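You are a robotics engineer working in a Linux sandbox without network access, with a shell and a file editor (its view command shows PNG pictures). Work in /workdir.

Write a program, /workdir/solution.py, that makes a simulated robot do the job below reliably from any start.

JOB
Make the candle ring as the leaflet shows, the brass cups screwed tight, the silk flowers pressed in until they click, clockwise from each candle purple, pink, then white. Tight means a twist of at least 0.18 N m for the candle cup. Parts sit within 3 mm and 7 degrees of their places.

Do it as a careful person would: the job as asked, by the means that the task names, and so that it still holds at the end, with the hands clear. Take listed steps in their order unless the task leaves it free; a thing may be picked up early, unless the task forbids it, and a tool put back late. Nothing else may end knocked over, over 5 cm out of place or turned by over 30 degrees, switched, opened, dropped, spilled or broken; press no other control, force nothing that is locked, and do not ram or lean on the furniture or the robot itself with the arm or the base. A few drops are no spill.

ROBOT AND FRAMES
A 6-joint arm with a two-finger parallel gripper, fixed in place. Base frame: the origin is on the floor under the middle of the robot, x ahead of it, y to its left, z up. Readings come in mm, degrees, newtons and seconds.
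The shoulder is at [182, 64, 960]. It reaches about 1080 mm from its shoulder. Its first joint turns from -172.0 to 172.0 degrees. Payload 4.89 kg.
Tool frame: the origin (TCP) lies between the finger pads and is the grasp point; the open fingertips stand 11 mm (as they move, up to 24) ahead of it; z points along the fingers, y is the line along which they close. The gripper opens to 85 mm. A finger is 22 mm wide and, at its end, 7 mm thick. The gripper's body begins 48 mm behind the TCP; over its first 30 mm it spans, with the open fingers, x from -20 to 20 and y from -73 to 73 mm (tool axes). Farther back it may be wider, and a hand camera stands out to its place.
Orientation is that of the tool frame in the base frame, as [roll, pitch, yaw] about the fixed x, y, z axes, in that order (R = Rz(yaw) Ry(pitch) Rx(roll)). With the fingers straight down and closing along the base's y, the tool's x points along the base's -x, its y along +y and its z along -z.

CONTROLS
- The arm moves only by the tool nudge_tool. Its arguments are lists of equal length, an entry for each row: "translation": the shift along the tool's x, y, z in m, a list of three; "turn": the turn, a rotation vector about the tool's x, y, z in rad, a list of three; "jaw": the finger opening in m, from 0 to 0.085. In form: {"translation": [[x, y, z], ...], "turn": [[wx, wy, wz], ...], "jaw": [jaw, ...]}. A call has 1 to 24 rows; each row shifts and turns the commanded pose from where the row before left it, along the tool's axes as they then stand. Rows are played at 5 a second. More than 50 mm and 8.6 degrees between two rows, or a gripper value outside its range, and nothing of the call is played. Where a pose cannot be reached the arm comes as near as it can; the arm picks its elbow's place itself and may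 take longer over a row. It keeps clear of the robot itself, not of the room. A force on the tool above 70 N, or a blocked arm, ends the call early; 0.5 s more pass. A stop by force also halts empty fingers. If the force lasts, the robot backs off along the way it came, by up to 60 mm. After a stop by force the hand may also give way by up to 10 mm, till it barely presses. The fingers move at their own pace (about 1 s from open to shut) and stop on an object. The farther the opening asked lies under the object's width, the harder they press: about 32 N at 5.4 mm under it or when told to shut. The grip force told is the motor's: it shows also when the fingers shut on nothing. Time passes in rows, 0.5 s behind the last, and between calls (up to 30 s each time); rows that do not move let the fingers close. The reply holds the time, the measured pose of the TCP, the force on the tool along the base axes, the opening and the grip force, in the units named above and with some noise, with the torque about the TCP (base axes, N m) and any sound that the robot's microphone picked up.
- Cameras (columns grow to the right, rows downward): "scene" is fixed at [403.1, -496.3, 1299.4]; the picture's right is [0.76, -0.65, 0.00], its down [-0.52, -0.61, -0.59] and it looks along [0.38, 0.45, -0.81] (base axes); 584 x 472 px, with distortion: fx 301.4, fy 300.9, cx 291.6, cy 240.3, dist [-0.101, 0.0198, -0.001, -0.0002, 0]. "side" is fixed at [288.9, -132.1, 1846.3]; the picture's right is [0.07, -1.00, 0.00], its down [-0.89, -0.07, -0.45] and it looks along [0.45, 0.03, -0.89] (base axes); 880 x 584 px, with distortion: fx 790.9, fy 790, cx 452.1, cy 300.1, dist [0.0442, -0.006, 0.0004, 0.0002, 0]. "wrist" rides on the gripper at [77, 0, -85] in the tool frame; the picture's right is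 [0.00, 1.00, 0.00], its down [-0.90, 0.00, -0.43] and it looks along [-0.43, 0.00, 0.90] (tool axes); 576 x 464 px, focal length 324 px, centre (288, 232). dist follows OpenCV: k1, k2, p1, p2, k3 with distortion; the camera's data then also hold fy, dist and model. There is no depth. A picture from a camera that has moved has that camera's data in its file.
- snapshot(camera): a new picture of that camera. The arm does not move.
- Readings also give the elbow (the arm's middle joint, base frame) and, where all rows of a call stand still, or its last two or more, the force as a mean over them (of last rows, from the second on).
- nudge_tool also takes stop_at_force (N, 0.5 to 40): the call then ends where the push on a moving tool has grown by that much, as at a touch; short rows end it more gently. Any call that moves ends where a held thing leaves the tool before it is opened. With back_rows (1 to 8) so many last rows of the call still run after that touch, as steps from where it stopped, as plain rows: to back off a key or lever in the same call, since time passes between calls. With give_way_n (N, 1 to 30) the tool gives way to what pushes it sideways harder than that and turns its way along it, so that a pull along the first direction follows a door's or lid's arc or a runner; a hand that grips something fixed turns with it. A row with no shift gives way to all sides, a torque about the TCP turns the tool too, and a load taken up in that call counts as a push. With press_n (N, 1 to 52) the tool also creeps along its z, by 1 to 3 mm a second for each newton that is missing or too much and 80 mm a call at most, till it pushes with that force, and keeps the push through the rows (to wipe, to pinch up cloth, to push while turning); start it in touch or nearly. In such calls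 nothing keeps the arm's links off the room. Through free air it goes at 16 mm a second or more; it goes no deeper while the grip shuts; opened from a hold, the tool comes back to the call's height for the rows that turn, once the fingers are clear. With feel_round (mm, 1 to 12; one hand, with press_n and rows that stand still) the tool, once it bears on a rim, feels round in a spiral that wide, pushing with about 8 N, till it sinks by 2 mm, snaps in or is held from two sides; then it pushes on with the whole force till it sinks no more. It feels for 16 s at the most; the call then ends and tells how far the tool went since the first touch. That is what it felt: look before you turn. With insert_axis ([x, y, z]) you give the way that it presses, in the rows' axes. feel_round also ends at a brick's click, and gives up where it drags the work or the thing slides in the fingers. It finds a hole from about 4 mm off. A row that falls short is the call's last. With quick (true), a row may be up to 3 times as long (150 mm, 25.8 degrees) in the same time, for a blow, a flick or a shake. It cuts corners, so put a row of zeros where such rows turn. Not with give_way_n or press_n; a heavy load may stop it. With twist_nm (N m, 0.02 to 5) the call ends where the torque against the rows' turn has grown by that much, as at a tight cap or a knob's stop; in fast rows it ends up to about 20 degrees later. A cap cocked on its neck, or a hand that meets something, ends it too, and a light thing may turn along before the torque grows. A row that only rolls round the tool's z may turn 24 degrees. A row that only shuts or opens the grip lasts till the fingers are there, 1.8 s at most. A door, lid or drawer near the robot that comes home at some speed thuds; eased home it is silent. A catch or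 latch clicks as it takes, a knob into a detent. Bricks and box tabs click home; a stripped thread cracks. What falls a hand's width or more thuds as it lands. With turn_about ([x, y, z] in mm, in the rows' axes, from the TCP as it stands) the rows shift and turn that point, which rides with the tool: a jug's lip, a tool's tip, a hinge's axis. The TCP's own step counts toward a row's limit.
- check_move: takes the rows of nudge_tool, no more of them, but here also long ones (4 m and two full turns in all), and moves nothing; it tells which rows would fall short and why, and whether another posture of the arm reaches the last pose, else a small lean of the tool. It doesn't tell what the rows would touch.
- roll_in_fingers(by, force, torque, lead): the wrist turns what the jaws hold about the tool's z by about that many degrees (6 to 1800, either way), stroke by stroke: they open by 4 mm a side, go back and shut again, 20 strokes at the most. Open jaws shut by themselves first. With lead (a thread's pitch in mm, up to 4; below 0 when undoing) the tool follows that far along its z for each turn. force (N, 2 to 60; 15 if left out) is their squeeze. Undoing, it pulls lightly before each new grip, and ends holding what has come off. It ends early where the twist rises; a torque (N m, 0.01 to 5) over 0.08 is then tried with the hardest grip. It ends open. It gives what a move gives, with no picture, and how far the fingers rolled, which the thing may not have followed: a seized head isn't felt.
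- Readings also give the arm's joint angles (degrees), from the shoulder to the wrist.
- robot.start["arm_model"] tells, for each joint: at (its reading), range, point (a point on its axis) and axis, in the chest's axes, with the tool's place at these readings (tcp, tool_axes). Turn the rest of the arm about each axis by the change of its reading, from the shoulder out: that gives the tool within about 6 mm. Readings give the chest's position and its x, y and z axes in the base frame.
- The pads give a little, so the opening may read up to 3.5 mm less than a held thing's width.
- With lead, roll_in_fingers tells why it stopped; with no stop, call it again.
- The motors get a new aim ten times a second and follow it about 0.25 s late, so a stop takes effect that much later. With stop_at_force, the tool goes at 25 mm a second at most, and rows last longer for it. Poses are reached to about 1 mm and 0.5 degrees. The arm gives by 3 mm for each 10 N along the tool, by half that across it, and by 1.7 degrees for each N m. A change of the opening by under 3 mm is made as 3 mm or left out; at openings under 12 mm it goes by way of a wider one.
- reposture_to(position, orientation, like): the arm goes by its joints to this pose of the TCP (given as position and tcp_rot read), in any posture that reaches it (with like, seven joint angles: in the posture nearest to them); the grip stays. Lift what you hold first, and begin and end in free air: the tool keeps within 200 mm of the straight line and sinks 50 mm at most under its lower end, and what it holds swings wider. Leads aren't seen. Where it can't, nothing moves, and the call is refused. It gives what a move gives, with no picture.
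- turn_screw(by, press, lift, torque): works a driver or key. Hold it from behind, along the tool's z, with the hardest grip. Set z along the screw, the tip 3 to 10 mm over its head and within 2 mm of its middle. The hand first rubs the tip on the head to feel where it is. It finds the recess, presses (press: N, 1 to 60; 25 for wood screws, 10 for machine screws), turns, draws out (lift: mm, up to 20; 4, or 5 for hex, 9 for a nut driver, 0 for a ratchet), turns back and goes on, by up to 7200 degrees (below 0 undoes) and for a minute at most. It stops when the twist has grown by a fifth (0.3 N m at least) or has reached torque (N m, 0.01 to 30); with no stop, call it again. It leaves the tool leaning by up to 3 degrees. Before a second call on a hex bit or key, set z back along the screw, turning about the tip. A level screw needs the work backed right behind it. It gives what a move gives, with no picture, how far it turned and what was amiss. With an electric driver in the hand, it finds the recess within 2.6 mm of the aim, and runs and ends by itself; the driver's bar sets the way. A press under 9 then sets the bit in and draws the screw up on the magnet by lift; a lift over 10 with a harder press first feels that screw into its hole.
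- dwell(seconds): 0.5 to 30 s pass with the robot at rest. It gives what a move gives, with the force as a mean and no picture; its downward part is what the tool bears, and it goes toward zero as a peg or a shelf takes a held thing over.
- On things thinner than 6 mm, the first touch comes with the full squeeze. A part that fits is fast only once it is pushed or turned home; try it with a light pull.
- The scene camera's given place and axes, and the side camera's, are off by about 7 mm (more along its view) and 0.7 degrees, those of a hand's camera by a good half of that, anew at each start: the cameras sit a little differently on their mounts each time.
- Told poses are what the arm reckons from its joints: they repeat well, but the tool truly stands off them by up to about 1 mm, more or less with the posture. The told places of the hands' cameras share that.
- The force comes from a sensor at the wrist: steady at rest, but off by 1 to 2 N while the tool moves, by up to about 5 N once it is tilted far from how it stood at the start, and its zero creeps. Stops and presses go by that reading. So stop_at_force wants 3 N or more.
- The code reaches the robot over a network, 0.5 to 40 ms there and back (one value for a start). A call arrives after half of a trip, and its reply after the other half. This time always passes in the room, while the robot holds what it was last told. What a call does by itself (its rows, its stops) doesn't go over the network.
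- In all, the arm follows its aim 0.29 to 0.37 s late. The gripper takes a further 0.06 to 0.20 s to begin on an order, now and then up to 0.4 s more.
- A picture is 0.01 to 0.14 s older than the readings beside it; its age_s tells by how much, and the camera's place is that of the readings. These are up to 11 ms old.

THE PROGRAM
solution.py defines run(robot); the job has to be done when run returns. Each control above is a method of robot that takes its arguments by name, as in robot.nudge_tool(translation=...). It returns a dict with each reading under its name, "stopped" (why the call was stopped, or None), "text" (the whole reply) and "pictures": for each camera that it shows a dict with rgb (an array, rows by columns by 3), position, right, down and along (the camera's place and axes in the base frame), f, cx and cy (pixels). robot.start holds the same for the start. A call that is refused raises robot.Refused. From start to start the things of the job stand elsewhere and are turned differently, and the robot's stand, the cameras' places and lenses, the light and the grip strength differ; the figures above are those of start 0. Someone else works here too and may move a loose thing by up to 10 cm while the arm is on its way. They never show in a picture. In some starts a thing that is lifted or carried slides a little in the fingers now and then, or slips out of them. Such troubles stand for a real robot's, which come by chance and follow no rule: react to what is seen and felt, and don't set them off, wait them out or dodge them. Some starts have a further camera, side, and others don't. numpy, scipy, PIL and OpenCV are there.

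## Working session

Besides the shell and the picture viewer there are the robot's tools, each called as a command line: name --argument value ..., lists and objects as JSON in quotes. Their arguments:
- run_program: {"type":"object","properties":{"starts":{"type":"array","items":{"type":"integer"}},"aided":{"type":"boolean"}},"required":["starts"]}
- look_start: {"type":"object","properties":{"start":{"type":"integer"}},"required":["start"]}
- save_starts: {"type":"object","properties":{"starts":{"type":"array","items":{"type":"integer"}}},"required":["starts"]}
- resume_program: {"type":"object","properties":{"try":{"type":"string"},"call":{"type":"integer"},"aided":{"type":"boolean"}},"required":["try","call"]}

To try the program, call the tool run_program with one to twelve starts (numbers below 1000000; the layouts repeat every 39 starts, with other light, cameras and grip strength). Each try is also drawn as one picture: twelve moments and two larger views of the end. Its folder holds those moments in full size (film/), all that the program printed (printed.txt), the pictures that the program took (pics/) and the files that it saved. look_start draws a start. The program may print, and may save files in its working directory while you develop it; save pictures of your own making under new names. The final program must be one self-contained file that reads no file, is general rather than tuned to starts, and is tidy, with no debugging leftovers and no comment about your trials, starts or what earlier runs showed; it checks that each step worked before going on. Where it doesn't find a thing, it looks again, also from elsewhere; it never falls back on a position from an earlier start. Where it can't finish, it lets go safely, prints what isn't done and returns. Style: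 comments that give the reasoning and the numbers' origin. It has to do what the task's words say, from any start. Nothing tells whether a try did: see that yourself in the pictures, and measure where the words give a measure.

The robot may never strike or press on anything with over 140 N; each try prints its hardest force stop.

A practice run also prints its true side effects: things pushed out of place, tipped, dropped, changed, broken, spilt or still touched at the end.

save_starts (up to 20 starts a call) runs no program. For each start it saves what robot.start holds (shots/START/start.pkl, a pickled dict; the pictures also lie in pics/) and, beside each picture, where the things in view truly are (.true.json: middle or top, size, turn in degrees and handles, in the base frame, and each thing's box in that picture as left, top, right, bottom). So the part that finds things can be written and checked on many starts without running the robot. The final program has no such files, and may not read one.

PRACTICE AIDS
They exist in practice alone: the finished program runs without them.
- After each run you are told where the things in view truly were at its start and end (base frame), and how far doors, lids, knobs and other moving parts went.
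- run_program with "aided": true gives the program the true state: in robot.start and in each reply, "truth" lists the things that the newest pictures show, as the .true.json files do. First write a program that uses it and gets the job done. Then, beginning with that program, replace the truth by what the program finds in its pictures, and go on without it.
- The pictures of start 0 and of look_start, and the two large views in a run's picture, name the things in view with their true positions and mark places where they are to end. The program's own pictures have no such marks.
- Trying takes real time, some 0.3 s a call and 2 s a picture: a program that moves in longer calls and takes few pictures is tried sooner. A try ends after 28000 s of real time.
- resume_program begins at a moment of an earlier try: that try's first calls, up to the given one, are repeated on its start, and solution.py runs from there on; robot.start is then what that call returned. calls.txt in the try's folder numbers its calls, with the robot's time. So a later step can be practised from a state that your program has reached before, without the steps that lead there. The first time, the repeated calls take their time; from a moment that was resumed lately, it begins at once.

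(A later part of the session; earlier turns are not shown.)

```bash
cd /workdir; ls; wc -l src/*.py; cat build.sh
```

```text
build.sh
pics
runs
shots
solution.py
src
src_014
src_015
start0
tools
v
   224 src/a_core.py
   170 src/b_arm.py
   320 src/c_plan.py
   337 src/d_see.py
    28 src/dev.py
    62 src/dev2.py
    63 src/dev3.py
    16 src/e1.py
    33 src/e2.py
    33 src/e3.py
    34 src/e4.py
    37 src/e5.py
    27 src/e6.py
    41 src/e7.py
    25 src/e8.py
   409 src/e_find.py
   478 src/f_job.py
    76 src/lib0.py
    35 src/x1.py
    45 src/x2.py
  2493 total
#!/bin/bash
# ./build.sh [extra files...]  -> solution.py
cd /workdir; cat src/a_core.py src/b_arm.py src/c_plan.py src/d_see.py src/e_find.py src/f_job.py "$@" > solution.py; python -c "import ast;ast.parse(open('solution.py').read())"
```

```bash
cd /workdir; cat src/a_core.py src/b_arm.py
```

```text
"""Builds the candle ring: collars, cups, pink, purple and white flowers, candles.

Everything is found with the wrist camera, which is first calibrated on the ring.
Lengths are in mm, angles in degrees, forces in N, all in the robot's base frame.
The parts' sizes were measured from pictures and with the gripper.
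"""
from collections import namedtuple
from functools import cached_property
from itertools import combinations

import cv2
import numpy as np
from scipy.optimize import least_squares
from scipy.spatial.transform import Rotation

UP = np.array([0.0, 0.0, 1.0])
FINGERS_DOWN = np.diag([-1.0, 1.0, -1.0])
OPEN = 85.0

# The ring has twelve places, 30 degrees apart; every fourth one is a stud.
# Heights count from the bench top.
RING_RADIUS = 115.0
RING_HALF_WIDTH = 42.0
MOSS_TOP = 22.0
SOCKET_TOP = 38.0
STUD_TOP = 42.0
BOARD_TOP = 20.0
STAND_TOP = 32.0
PEG_LENGTH = 14.0


class Trouble(Exception):
    """A step did not work; the caller looks again and tries anew."""


# ---------------------------------------------------------------- geometry

def norm(v):
    return np.linalg.norm(v, axis=-1)


def unit(v):
    v = np.asarray(v, float)
    return v / np.maximum(norm(v), 1e-9)[..., None]


def turn(axis, degrees):
    """Rotation matrix (or matrices) about an axis."""
    return Rotation.from_rotvec(unit(axis) * np.radians(degrees)[..., None]).as_matrix()


def heading(degrees):
    a = np.radians(degrees)
    return np.stack([np.cos(a), np.sin(a), np.zeros_like(a)], -1)


def bearing(v):
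    v = np.asarray(v)
    return np.degrees(np.arctan2(v[..., 1], v[..., 0]))


def angle_between(a, b):
    return np.degrees(np.arccos(np.clip(np.sum(unit(a) * unit(b), -1), -1, 1)))


def wrap(degrees, period=360.0):
    return (degrees + period / 2) % period - period / 2


def tool_axes(yaw, lean=0.0):
    """Fingers closing level and leaning towards the heading `yaw`.

    A positive lean puts the camera on the low side, a negative one on the high side.
    """
    yaw, lean = np.broadcast_arrays(np.asarray(yaw, float), np.asarray(lean, float))
    return turn(UP, yaw) @ turn([0, 1, 0], -lean) @ FINGERS_DOWN


def square_to(axis):
    """Two unit vectors square to an axis and to each other."""
    first = unit(np.cross(axis, UP if abs(axis[2]) < 0.9 else [1.0, 0, 0]))
    return first, np.cross(axis, first)


def tip_reach(opening):
    """How far the fingertips stand ahead of the TCP: 11 mm open, 24.3 shut (57 mm links)."""
    return 11.0 + 0.957 * (np.sqrt(57.15 ** 2 - (opening / 2 - 4.9) ** 2) - 43.04)


# -------------------------------------------------------------- kinematics

class Kinematics:
    """Closed-form model of the six-joint arm, elbow up, for many poses at once."""

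    def __init__(self, start):
        model = start["arm_model"]
        point, axis = np.array(model["point"]), np.array(model["axis"])
        self.base = np.array(start["chest position"]) + [point[0, 0], point[0, 1], point[1, 2]]
        self.upper = norm(np.cross(point[3] - point[1], axis[1]))
        self.fore = norm(np.cross(point[4] - point[3], axis[1]))
        self.side = (point[6] - point[0]) @ axis[1]
        self.link = norm(np.cross(point[6] - point[5], axis[6]))
        self.hand = (np.array(model["tcp"]) - point[5]) @ axis[6]
        # Stay off the joints' ends, the stretched elbow and the wrist's singular poses.
        limits = np.array(model["range"])[[0, 1, 3, 4, 5, 6]] + [5.0, -5.0]
        limits[2, 0] = 10.0
        limits[3] = 15.0, 255.0
        limits[4] = 22.0, 158.0
        self.low, self.high = limits.T

    def joints(self, p, axes):
        """Joint angles for tool poses, and whether the arm can take them."""
        z = axes[..., 2]
        wrist = p - self.hand * z - self.base
        swing = bearing(wrist) - np.degrees(
            np.arcsin(self.side / np.maximum(norm(wrist[..., :2]), self.side)))
        out, across = heading(swing), heading(swing + 90)
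        link = unit(np.cross(z, across))
        end = wrist - self.link * link
        r, h = np.sum(end * out, -1), end[..., 2]
        cosine = (r * r + h * h - self.upper ** 2 - self.fore ** 2) / (2 * self.upper * self.fore)
        elbow = np.arccos(np.clip(cosine, -1, 1))
        shoulder = np.arctan2(r, h) - np.arctan2(self.fore * np.sin(elbow),
                                                 self.upper + self.fore * np.cos(elbow))
        pitch = shoulder + elbow + np.pi / 2 - np.arctan2(np.sum(link * out, -1), link[..., 2])
        roll = np.arctan2(np.sum(np.cross(link, -axes[..., 0]) * z, -1),
                          np.sum(link * -axes[..., 0], -1))
        q = np.stack([swing, np.degrees(shoulder), np.degrees(elbow), np.degrees(pitch),
                      angle_between(z, across), np.degrees(roll)], -1)
        return q, np.all((q >= self.low) & (q <= self.high), -1)

    def chain(self, q):
        """TCP, tool axes and the links' corner points for joint angles."""
        out, across = heading(q[..., 0]), heading(q[..., 0] + 90)

        def in_plane(degrees):
            a = np.radians(degrees)[..., None]
            return np.sin(a) * out + np.cos(a) * UP

        elbow = self.base + self.upper * in_plane(q[..., 1])
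        end = elbow + self.fore * in_plane(q[..., 1] + q[..., 2])
        link = in_plane(q[..., 1] + q[..., 2] - q[..., 3] + 90)
        corner = end + self.side * across
        wrist = corner + self.link * link
        bend, roll = np.radians(q[..., 4:5]), np.radians(q[..., 5:6])
        z = np.cos(bend) * across + np.sin(bend) * np.cross(across, link)
        x = -(np.cos(roll) * link + np.sin(roll) * np.cross(z, link))
        axes = np.stack([x, np.cross(z, x), z], -1)
        return wrist + self.hand * z, axes, (elbow, end, corner, wrist)

    def link_balls(self, q):
        """Centres and radii of balls that cover the forearm and the wrist housings."""
        elbow, end, corner, wrist = self.chain(q)[2]
        centres = [elbow + (end - elbow) * t for t in (0.3, 0.5, 0.65, 0.8, 0.9)]
        centres += [end + (corner - end) * t for t in (-0.2, 0.1, 0.4, 0.7, 1.0)]
        centres += [corner + (wrist - corner) * t for t in (-0.25, 0.35, 0.7, 1.0)]
        return np.stack(centres, -2), np.full(len(centres), 50.0)


def hand_balls(opening):
    """Balls (x, y, z, radius in the tool frame) that cover gripper, camera and flange."""
    half, tip = opening / 2, tip_reach(opening)
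    finger = [(8, half + 3.5, tip - 3, 3.6), (3, half + 3.5, tip - 3, 3.6),
              (7, half + 5, tip - 11, 5), (5, half + 7, tip - 21, 7.5),
              (4, half + 9, tip - 33, 10), (5, half + 12, tip - 47, 13),
              (3, half + 14, tip - 60, 17), (0, 42 + half / 4, -62, 21),
              (0, 42, -80, 22), (0, 18, -70, 22)]
    balls = [(sx * x, sy * y, z, r) for x, y, z, r in finger
             for sy in (1, -1) for sx in ((1, -1) if x else (1,))]
    balls += [(0, 0, z, 42) for z in (-112, -140, -170, -200, -235, -265)]
    balls += [(82, y, -98, 22) for y in (-6, 6)] + [(55, 0, -108, 20)]
    balls += [(-52, 0, z, 22) for z in (-92, -118)]
    return np.array(balls, float)


# ---------------------------------------------------------------- obstacles

class Obstacles:
    """What the arm has to keep clear of: the bench and simple shapes standing on it."""

    def __init__(self, bench):
        self.bench = bench
        self.posts = []     # x, y, radius, top, radius of the circle it is swept round
        self.blocks = []    # centre, yaw, half sizes, top
        self.solids = []    # convex solids, as rows of outward normal and offset

    def gaps(self, centres, radii):
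        """Distance of each ball from the nearest shape; the bench itself is left out."""
        gap = np.full(centres.shape[:-1], 500.0)
        x, y, z = np.moveaxis(centres, -1, 0)
        for px, py, radius, top, sweep in self.posts:
            out = np.abs(np.hypot(x - px, y - py) - sweep) - radius
            gap = np.minimum(gap, self._corner(out, z - top))
        for centre, yaw, half, top in self.blocks:
            local = np.abs((centres - centre) @ turn(UP, yaw))[..., :2] - half
            out = self._corner(local[..., 0], local[..., 1])
            gap = np.minimum(gap, self._corner(out, z - top))
        for faces in self.solids:
            gap = np.minimum(gap, np.max(centres @ faces[:, :3].T - faces[:, 3], -1))
        return gap - radii

    @staticmethod
    def _corner(a, b):
        return np.hypot(np.maximum(a, 0), np.maximum(b, 0)) + np.minimum(np.maximum(a, b), 0)

    def room(self, kinematics, q, opening, load=None):
        """Least clearance of arm, hand and load for joint angles.

        The fingertips are placed to a millimetre and have to work close to things,
        so their clearance counts threefold, and over the bare bench tenfold.
        """
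        p, axes, _ = kinematics.chain(q)
        balls = hand_balls(opening)
        weight = np.where(balls[:, 3] <= 10, 3.0, np.where(balls[:, 3] <= 17, 2.0, 1.0))
        if load is not None:
            balls, weight = np.vstack([balls, load]), np.r_[weight, np.ones(len(load))]
        centres = p[..., None, :] + balls[:, :3] @ np.swapaxes(axes, -1, -2)
        links, radii = kinematics.link_balls(q)
        centres, radii = np.concatenate([centres, links], -2), np.r_[balls[:, 3], radii]
        weight = np.r_[weight, np.ones(links.shape[-2])]
        over_bench = (centres[..., 2] - radii - self.bench) * np.where(weight == 3, 10.0, weight)
        column = norm(centres[..., :2] - kinematics.base[:2]) - radii - 110.0
        column[..., len(balls):len(balls) + 3] = 500.0
        return np.minimum(np.minimum(self.gaps(centres, radii) * weight, over_bench), column).min(-1)


# ------------------------------------------------------------------ motion

class Arm:
    """Moves the tool, turning poses in the base frame into the robot's rows."""

    ROW_SHIFT, ROW_TURN, ROWS = 42.0, 7.5, 24    # just inside the limits of a call

    def __init__(self, robot):
        self.robot = robot
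        self.kinematics = Kinematics(robot.start)
        self.jaw = OPEN
        self.load = None    # balls in the tool frame that cover the held part
        self.clicked = False
        self.tare = 0.0
        self.take(robot.start)

    def take(self, reply):
        self.reply = reply
        self.p = np.array(reply["position"], float)
        self.axes = Rotation.from_euler("xyz", reply["tcp_rot"], degrees=True).as_matrix()
        self.q = np.array(reply["joint angles"], float)[[0, 1, 3, 4, 5, 6]]
        self.width = reply["width"]
        self.force = np.array(reply.get("mean force", reply["ft_force"]), float)
        self.listen(reply)
        return reply

    def listen(self, reply):
        heard = "".join(line for line in reply["text"].splitlines() if line.startswith("heard"))
        self.clicked |= "snap" in heard or "click" in heard

    def zero(self):
        """Note the force reading in free air; it creeps, and depends on the tool's tilt."""
        self.tare = self.force[2]

    @property
    def push(self):
        """How hard the tool presses down."""
        return self.force[2] - self.tare

    def play(self, points, frames, **options):
        """One call through the given poses, reckoned from the measured pose."""
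        p, axes, shifts, turns = self.p, self.axes, [], []
        for point, frame in zip(points, frames):
            shifts.append((axes.T @ (point - p) / 1000).tolist())
            turns.append(Rotation.from_matrix(axes.T @ frame).as_rotvec().tolist())
            p, axes = point, frame
        return self.take(self.robot.nudge_tool(translation=shifts, turn=turns,
                                               jaw=[self.jaw / 1000] * len(shifts), **options))

    def stay(self, rows=1, **options):
        return self.play([self.p] * rows, [self.axes] * rows, **options)

    def grip(self, opening):
        self.jaw = float(np.clip(opening, 0, OPEN))
        self.stay(2)
        return self.width

    def shift(self, by, step=ROW_SHIFT, rest=0, **options):
        """A straight move by a vector. Being relative, it is safe to use under load."""
        rows = min(self.ROWS - rest, max(1, int(np.ceil(norm(by) / step))))
        points = [self.p + np.asarray(by) * min(k, rows) / rows for k in range(1, rows + rest + 1)]
        return self.play(points, [self.axes] * len(points), **options)

    def line(self, p, axes=None, step=ROW_SHIFT, **options):
        """A short straight move to a pose, with a last row at rest to let the arm settle."""
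        swing = Rotation.from_matrix(self.axes.T @ (self.axes if axes is None else axes)).as_rotvec()
        rows = max(norm(p - self.p) / step, np.degrees(norm(swing)) / self.ROW_TURN)
        rows = int(np.clip(np.ceil(rows), 1, self.ROWS - 1))
        part = np.minimum(np.arange(1, rows + 2) / rows, 1)[:, None]
        frames = self.axes @ Rotation.from_rotvec(part * swing).as_matrix()
        return self.play(self.p + part * (p - self.p), frames, **options)

    def settle(self, p, axes, within=0.45):
        """Trim the pose in free air; the joints stick by about half a millimetre."""
        for _ in range(4):
            askew = np.degrees(Rotation.from_matrix(self.axes.T @ axes).magnitude())
            if norm(self.p - p) < within and askew < 0.35:
                return
            self.line(p, axes)
        if norm(self.p - p) > 3:
            raise Trouble("the arm did not get to its pose")

    def touch(self, by, force=3.0, step=2.0):
        """Move slowly by a vector; true if the tool met something on the way."""
        return bool(self.shift(by, step, stop_at_force=force)["stopped"])

    def feel_for_hole(self, radius, force):
        """Let the robot feel round for a hole straight below, and press the part into it."""
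        self.stay(2, press_n=force, feel_round=radius, insert_axis=(-UP @ self.axes).tolist())

    def unload(self):
        """Rise till the tool barely presses; the arm gives by some 0.25 mm a newton."""
        for _ in range(3):
            if self.push > 3:
                self.shift(0.2 * self.push * UP, rest=1)

    def _raised(self, q, height):
        """Joint angles for the same tool axes at a height, drawn in if that is out of reach."""
        p, axes, _ = self.kinematics.chain(q)
        inward = unit((self.kinematics.base - p) * [1, 1, 0])
        options = p + max(height - p[2], 0) * UP + np.arange(0, 200, 15)[:, None] * inward
        angles, ok = self.kinematics.joints(options, np.tile(axes, (len(options), 1, 1)))
        return angles[np.argmax(ok)] if ok.any() else q

    @staticmethod
    def _trace(corners):
        """Joint angles at most 1.5 degrees apart along a path with the given corners."""
        legs = [np.linspace(a, b, 2 + int(np.abs(b - a).max() / 1.5))[1:]
                for a, b in zip(corners, corners[1:])]
        return np.vstack([corners[0]] + legs)

    def route(self, goal, obstacles):
        """The lowest path by the joints that keeps 30 mm of room, or as much as its ends have."""
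        ends = obstacles.room(self.kinematics, np.array([self.q, goal]), self.width, self.load)
        ready = self.kinematics.joints(
            self.kinematics.base + 480 * heading((self.q[0] + goal[0]) / 2 + 16) + 80 * UP,
            FINGERS_DOWN)[0]
        ready[5] = (self.q[5] + goal[5]) / 2
        paths = [[self.q, goal]]
        for via in ([], [ready]):
            paths += [[self.q, self._raised(self.q, obstacles.bench + h), *via,
                       self._raised(goal, obstacles.bench + h), goal]
                      for h in (130, 170, 220, 280, 350)]
        best, best_spare = None, -np.inf
        for corners in paths:
            trace = self._trace(corners)
            gone = np.r_[0, np.cumsum(norm(np.diff(self.kinematics.chain(trace)[0], axis=0))
                                      + 2 * norm(np.diff(trace[:, 3:], axis=0)))]
            wanted = np.minimum(30, np.minimum(ends[0] - 4 + gone / 6,
                                               ends[1] - 4 + (gone[-1] - gone) / 6))
            room = obstacles.room(self.kinematics, trace, self.width, self.load)
            spare = (room - wanted).min()
            if spare >= 0:
                return trace
            if spare > best_spare and room.min() > min(3, ends.min() - 4):
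                best, best_spare = trace, spare
        if best is None:
            raise Trouble("no free way for the arm")
        return best

    def travel(self, p, axes, obstacles, opening=OPEN):
        """Go to a pose round the obstacles, starting and ending gently.

        Empty fingers end at the given opening. They close before the move or open
        after it, so that the hand has one shape all the way.
        """
        goal, ok = self.kinematics.joints(np.asarray(p, float), axes)
        if not ok:
            raise Trouble("a pose is out of reach")
        if self.load is None and opening < self.jaw:
            self.grip(opening)
        trace = self.route(goal, obstacles)
        points, frames, _ = self.kinematics.chain(trace)
        swings = Rotation.from_matrix(np.swapaxes(frames[:-1], 1, 2) @ frames[1:]).magnitude()
        effort = np.maximum(norm(np.diff(points, axis=0)) / self.ROW_SHIFT,
                            np.degrees(swings) / self.ROW_TURN)
        effort = np.r_[0, np.cumsum(effort + 1e-6)]
        rows = int(np.ceil(effort[-1])) + 1
        marks = np.minimum((np.arange(1, rows + 2) - 0.5) / (rows - 0.5 + 1e-6), 1) * effort[-1]
        path = np.stack([np.interp(marks, effort, joint) for joint in trace.T], -1)
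        points, frames, _ = self.kinematics.chain(path)
        points[-1], frames[-1] = p, axes
        for part in np.array_split(np.arange(len(path)), int(np.ceil(len(path) / self.ROWS))):
            reply = self.play(points[part], frames[part])
            if reply["stopped"] or norm(self.p - points[part[-1]]) > 15:
                raise Trouble("a move was cut short: %s" % reply["stopped"])
        if self.load is None and opening > self.jaw:
            self.grip(opening)
```

```bash
cd /workdir; cat src/c_plan.py
```

```text
# ------------------------------------------------------------------- parts

# Every part is round about its axis, and made of convex pieces: each a material
# and a list of (height over the foot, radius).
STEM = [("stem", [(0, 1.5), (1.5, 3), (14, 3)]), ("stem", [(14, 6.2), (17, 6.2)])]
PIECES = {
    "collar": [("hub", [(0, 11), (12, 11)]), ("leaf", [(4, 34), (7, 34)])],
    "cup": [("brass", [(0, 10), (12, 10)]), ("brass", [(12, 12.5), (14, 14), (36, 14)])],
    "candle": [("wax", [(0, 9.5), (4, 10.5), (108, 10.5), (120, 3)])],
    "pink": STEM + [("stem", [(17, 3), (28, 5)]),
                    ("pink", [(28, 8), (35, 20), (44, 25.5), (52, 21), (61, 10)])],
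    "purple": STEM + [("stem", [(17, 5), (25, 8)]),
                      ("purple", [(25, 11), (29, 21), (33, 24), (38, 17), (42, 8)])],
    "white": STEM + [("stem", [(17, 6), (27, 6.8), (37, 6.8)]),
                     ("white", [(35, 8), (37, 23), (47, 24), (59, 18), (69, 4)])],
}
OUTLINES = {kind: np.array(sorted(point for _, piece in pieces for point in piece), float)
            for kind, pieces in PIECES.items()}
FLOWERS = ("pink", "purple", "white")
# Height of a flower head's widest ring, where the fingers take it.
HEAD = {"pink": 42.0, "purple": 29.0, "white": 43.0}
HEAD_WIDTH = 52.5
WICK = 7.0
# Where a part's foot first meets its place, and where it ends, over the bench.
MOUTH = {"collar": STUD_TOP, "cup": STUD_TOP, "candle": 70.0, **dict.fromkeys(FLOWERS, SOCKET_TOP)}
SEAT = {"collar": MOSS_TOP, "cup": 34.0, "candle": 48.0,
        **dict.fromkeys(FLOWERS, SOCKET_TOP - PEG_LENGTH)}
# How far a part reaches down into its wooden holder.
SUNK = {"candle": STAND_TOP - 8.0, **dict.fromkeys(FLOWERS, PEG_LENGTH)}
# The tilts, other than upright, at which a part can come to rest; a flower lies on its peg
# and the rim of its head, or on its head.
REST_TILTS = {"cup": (90, 180), "candle": (90,), "pink": (60, 110), "purple": (54, 150),
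              "white": (58, 140)}
# A collar that is let go on its edge at this tilt falls upright.
ON_EDGE = 72.0
# The heights and the radius of the patches of colour that give a loose part away.
PATCHES = {"collar": [((6,), 30), ((28,), 30)], "cup": [((15,), 15)], "candle": [((55, 80, 105), 12), ((10,), 12)],
           "pink": [((45,), 24)], "purple": [((32,), 22)], "white": [((55,), 22), ((25,), 22)]}

# The least share of a part that a picture has to match: about half of the usual.
SURE = {"collar": 0.38, "cup": 0.25, "candle": 0.25, "pink": 0.25, "purple": 0.25, "white": 0.25}


class Part:
    """A part's kind and pose: the middle of its foot, and the axis from there to its top."""

    def __init__(self, kind, foot, axis=UP):
        self.kind, self.foot, self.axis = kind, np.array(foot, float), unit(axis)
        self.outline = OUTLINES[kind]
        self.length = self.outline[:, 0].max()

    def at(self, height):
        return self.foot + np.multiply.outer(height, self.axis)

    def spots(self, points):
        """Where points are that are given in the part's own frame, z along its axis."""
        return self.foot + points @ np.array([*square_to(self.axis), self.axis])

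    @property
    def middle(self):
        return self.at(HEAD.get(self.kind, self.length / 2))

    @property
    def colour(self):
        return PIECES[self.kind][-1][0]

    @property
    def tilt(self):
        return angle_between(self.axis, UP)

    def lowest(self):
        height, radius = self.outline.T
        return np.min(self.at(height)[:, 2] - radius * np.sin(np.radians(self.tilt)))

    def resting(self, spot, axis):
        """This part with the given axis, its middle over `spot`, just touching that level."""
        part = Part(self.kind, [0, 0, 0], axis)
        part.foot = np.asarray(spot) - np.r_[part.middle[:2], part.lowest()]
        return part

    def settled(self):
        """How this part, just set down, ends up: a collar on its edge falls flat."""
        if self.kind != "collar":
            return self
        fallen = self.middle - 34 * (1 - abs(self.axis[2])) * unit(self.axis * [1, 1, 0])
        return self.resting(np.r_[fallen[:2], self.lowest()], np.sign(self.axis[2]) * UP)

    def posts(self):
        """Upright cylinders that cover the part."""
        lean = np.sin(np.radians(self.tilt))
        height, radius = self.outline.T
        if lean < 0.2:
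            widest = HEAD_WIDTH / 2 if self.kind in FLOWERS else radius.max()
            rim = self.at(height[radius > 0.85 * radius.max()])[:, 2].max() + 2
            core = min(widest, 11 if self.kind in ("collar", "candle") else 18)
            top = self.at(height)[:, 2].max() + WICK * (self.kind == "candle")
            return [(*self.middle[:2], widest, rim, 0), (*self.middle[:2], core, top, 0)]
        return [(*ball[:2], ball[3], ball[2] + ball[3], 0) for ball in self.balls()]

    def balls(self):
        """Balls along the axis that cover the part."""
        height, radius = self.outline.T
        steps = np.linspace(4, self.length - 8, max(2, int(self.length / 14)))
        sizes = [np.interp(np.linspace(s - 5, s + 5, 5), height, radius).max() for s in steps]
        return np.c_[self.at(steps), np.maximum(sizes, 5)]

    def moved(self, shift, swing=(0.0, 0.0)):
        """This part shifted, and turned about its middle by two angles square to its axis."""
        axis = unit(self.axis + np.radians(swing) @ np.array(square_to(self.axis)))
        height = (self.middle - self.foot) @ self.axis
        return Part(self.kind, self.middle + shift - height * axis, axis)

    def seen_from(self, p, axes):
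        """This part in the frame of a tool pose."""
        return Part(self.kind, (self.foot - p) @ axes, self.axis @ axes)

    def carried_to(self, p, axes):
        """Where this part, given in the tool frame, is at a tool pose."""
        return Part(self.kind, p + axes @ self.foot, axes @ self.axis)


def tilted(tilt, yaw):
    return np.sin(np.radians(tilt)) * heading(yaw) + np.cos(np.radians(tilt)) * UP


class Grasp:
    """A way to hold a part: the fingers close square to its axis, at a height over its foot.

    `slant` is the angle from the fingers' direction to the part's foot, positive towards
    the camera. The fingertips reach `depth` past the axis, which lies `aside` of their
    middle. An `endwise` grasp closes along the axis. `part` is the part in the tool frame.
    """

    def __init__(self, kind, height, width, slant, depth, gap, aside=0.0, endwise=False):
        self.width, self.opening = width, width + gap
        axis = heading(slant) if endwise else -tilted(slant, 0.0)
        self.part = Part(kind, [aside, 0, tip_reach(width) - depth] - height * axis, axis)


def both_ways(slants):
    return [sign * slant for slant in slants for sign in ((1, -1) if slant % 180 else (1,))]


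def hub_grasp(slant, by_foot=False):
    """A collar's hub stands 4 mm over the leaves; leaning fingers take it with their lowest corners."""
    height = 8.6 + 1.5 * np.sin(np.radians(abs(slant)))
    return Grasp("collar", 12 - height if by_foot else height, 22, slant + 180 * by_foot, 0, 12,
                 aside=9.5 * np.sign(slant))


def final_grasps(kind):
    """Grasps that bring a part to its place, the best first."""
    if kind in FLOWERS:
        # At a slant, so that the camera sees the peg under the head.
        return [Grasp(kind, HEAD[kind], HEAD_WIDTH, slant, 11, 15) for slant in (30, 36, 42, 48, 54, 24)]
    if kind == "candle":
        return [Grasp(kind, 98, 21, slant, 8, 18) for slant in both_ways((0, 15, 30, 42, 54))]
    if kind == "cup":
        # Straight, since the wrist has to screw it on.
        return [Grasp(kind, 26, 28, 0, 10, 14)]
    return [hub_grasp(slant) for slant in both_ways((0, 7, 14, 21, 28))]


def side_grasps(kind):
    """Grasps for moving or turning a part on the bench."""
    if kind == "cup":
        return ([Grasp(kind, 24, 28, slant, 5, 12) for slant in both_ways(range(0, 181, 6))]
                + [Grasp(kind, 18, 36, slant, 5, 14, endwise=True) for slant in (90, -90)])
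    if kind == "collar":
        return [hub_grasp(slant, by_foot) for by_foot in (False, True)
                for slant in both_ways(range(0, 55, 9))]
    if kind == "candle":
        return [Grasp(kind, 70, 21, slant, 5, 14) for slant in both_ways(range(30, 131, 10))]
    grasps = [Grasp(kind, HEAD[kind], HEAD_WIDTH, slant, 8, 15) for slant in both_ways(range(0, 181, 10))]
    if kind == "white":
        # Its long calyx is easier to get at than a head that rests on the bench.
        grasps += [Grasp(kind, 17, 12.5, slant, 5, 18) for slant in both_ways(range(90, 151, 6))]
    return grasps


def rest_axes(kind):
    """The ways in which a part can be set down on the bench."""
    standing = [] if kind in FLOWERS else [UP]
    tilt = ON_EDGE if kind == "collar" else REST_TILTS[kind][0]
    return standing + [tilted(tilt, yaw) for yaw in range(0, 360, 30)]


# ---------------------------------------------------------------- planning

Stance = namedtuple("Stance", "room p axes")    # a tool pose and its clearance


class Planner:
    """Chooses grasps, places and viewpoints by reach and clearance."""

    SPINS = np.arange(0, 360, 7.5)
    BACK = 45.0      # the hand comes in from this far back along its fingers
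    LIFT = 35.0      # and takes a part straight up by this much
    ENOUGH = 14.0    # more clearance than this earns little
    LEAST = 1.0

    def __init__(self, arm):
        self.arm, self.kinematics = arm, arm.kinematics

    def rate(self, p, axes, opening, obstacles):
        """Least clearance at poses, on the way in to them and on the way up; -inf out of reach."""
        rating = np.full(len(p), -np.inf)
        z = axes[..., 2]
        stops = np.stack([p, p - z * self.BACK / 2, p - z * self.BACK, p + self.LIFT * UP], 1)
        q, ok = self.kinematics.joints(stops, np.repeat(axes[:, None], 4, 1))
        ok = ok.all(1) & (np.ptp(q[..., 5], axis=1) < 90) & (z[:, 2] < -0.4)
        if ok.any():
            rating[ok] = obstacles.room(self.kinematics, q[ok], opening).min(1)
        return rating

    def stance(self, held, part, opening, obstacles, like=None):
        """The best tool pose that has a held part (tool frame) at a part's pose.

        Only the turn about the part's axis is free; with `like` it is the one nearest
        to those tool axes.
        """
        own, target = (np.column_stack([*square_to(x.axis), x.axis]) for x in (held, part))
        axes = turn(part.axis, self.SPINS) @ target @ own.T
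        if like is not None:
            alike = np.einsum("nij,ij->n", axes, like).argmax()
            axes = turn(part.axis, np.arange(-4, 4.1, 0.25)) @ axes[alike]
            axes = axes[[np.einsum("nij,ij->n", axes, like).argmax()]]
        p = part.foot - axes @ held.foot
        room = self.rate(p, axes, opening, obstacles)
        # Among roomy poses prefer level fingers, an upright hand and little wrist travel.
        roll = self.kinematics.joints(p, axes)[0][:, 5]
        merit = (np.minimum(room, self.ENOUGH) + 0.1 * np.minimum(room, 40)
                 - 8 * np.abs(axes[:, 2, 1]) - 2 * axes[:, 2, 2]
                 - 0.004 * np.abs(roll - self.arm.q[5]))
        k = np.argmax(merit)
        return Stance(room[k], p[k], axes[k])

    def direct(self, part, target, obstacles):
        """(clearance, grasp) of the best grasp that takes a part and brings it to its place."""
        best = (-np.inf, None)
        for grasp in final_grasps(part.kind):
            room = self.stance(grasp.part, part, grasp.opening, obstacles).room
            if room > best[0]:
                room = min(room, self.stance(grasp.part, target, grasp.opening, obstacles).room)
            # A grasp farther down the list has to be clearly roomier.
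            if room > best[0] + 2 or room >= self.LEAST > best[0]:
                best = (room, grasp)
            if best[0] >= self.ENOUGH / 2:
                break
        return best

    def regrasp(self, part, target, stations, obstacles):
        """(grasp, resting pose) from which a part can go to its place, or else gets nearer to that."""
        grasps = side_grasps(part.kind)
        rests = [part.resting(spot, axis) for spot in stations for axis in rest_axes(part.kind)]

        def room(grasp, pose):
            return self.stance(grasp.part, pose, grasp.opening, obstacles).room

        def usable(pairs):
            return sorted((pair for pair in pairs if pair[0] >= self.LEAST), key=lambda pair: -pair[0])

        def best_move(takes, goals):
            best, best_merit = None, -np.inf
            for onward, rest in goals:
                for take, grasp in takes:
                    if min(onward, self.ENOUGH) + 2 * min(take, self.ENOUGH) <= best_merit + 1:
                        break
                    put = self.stance(grasp.part, rest, grasp.opening, obstacles)
                    merit = (min(onward, self.ENOUGH) + 2 * min(take, put.room, self.ENOUGH)
                             - 20 * abs(put.axes[2, 1]))
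                    if put.room >= self.LEAST and merit > best_merit:
                        best, best_merit = (grasp, rest), merit
            return best

        takes = usable((room(grasp, part), grasp) for grasp in grasps)
        goals = usable((min(self.direct(rest.settled(), target, obstacles)[0], self.ENOUGH), rest)
                       for rest in rests)
        move = best_move(takes, goals)
        if move is None and goals:
            # Two moves: first to a pose from which one more leads to one of the best goals.
            seconds = usable((max(room(grasp, rest) for _, rest in goals[:6]), grasp) for grasp in grasps)
            move = best_move(takes, usable(
                (max([min(put, room(grasp, rest)) for put, grasp in seconds], default=0), rest)
                for rest in rests))
        if move is None:
            raise Trouble("no room to take the %s" % part.kind)
        return move

    def viewpoint(self, target, eye, line, distance, obstacles, slope, yaws=None, unlike=()):
        """A tool pose whose camera, at `eye`, has a target along `line` (both in the tool frame).

        It looks down at about `slope` from the vertical, past the obstacles, and from
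        another side than the directions in `unlike`.
        """
        yaws = np.arange(0, 360, 15) if yaws is None else yaws
        yaw, lean, far = (grid.ravel() for grid in np.meshgrid(
            yaws, np.arange(-55, 46, 5), distance * np.array([1, 1.25, 1.6])))
        axes = tool_axes(yaw, lean)
        sight = axes @ line
        p = target - axes @ eye - far[:, None] * sight
        q, ok = self.kinematics.joints(p, axes)
        ok &= np.abs(angle_between(sight, -UP) - slope) < 26
        if not ok.any():
            raise Trouble("no viewpoint within reach")
        p, axes, sight, q, far = p[ok], axes[ok], sight[ok], q[ok], far[ok]
        load = self.arm.load
        room = obstacles.room(self.kinematics, q, OPEN if load is None else self.arm.width, load)
        beam = target - np.arange(25, 150, 12)[:, None] * sight[:, None]
        merit = (5 * np.minimum(room, 25) + 1.5 * np.minimum(obstacles.gaps(beam, 0).min(1), 25)
                 - np.abs(angle_between(sight, -UP) - slope) - 50 * far / distance
                 - 0.06 * np.abs(q - self.arm.q).max(1))
        for other in unlike:
            merit += 1.5 * np.minimum(angle_between(sight, other), 50)
        k = np.argmax(merit)
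        if room[k] < 10:
            raise Trouble("no free viewpoint")
        return p[k], axes[k]
```

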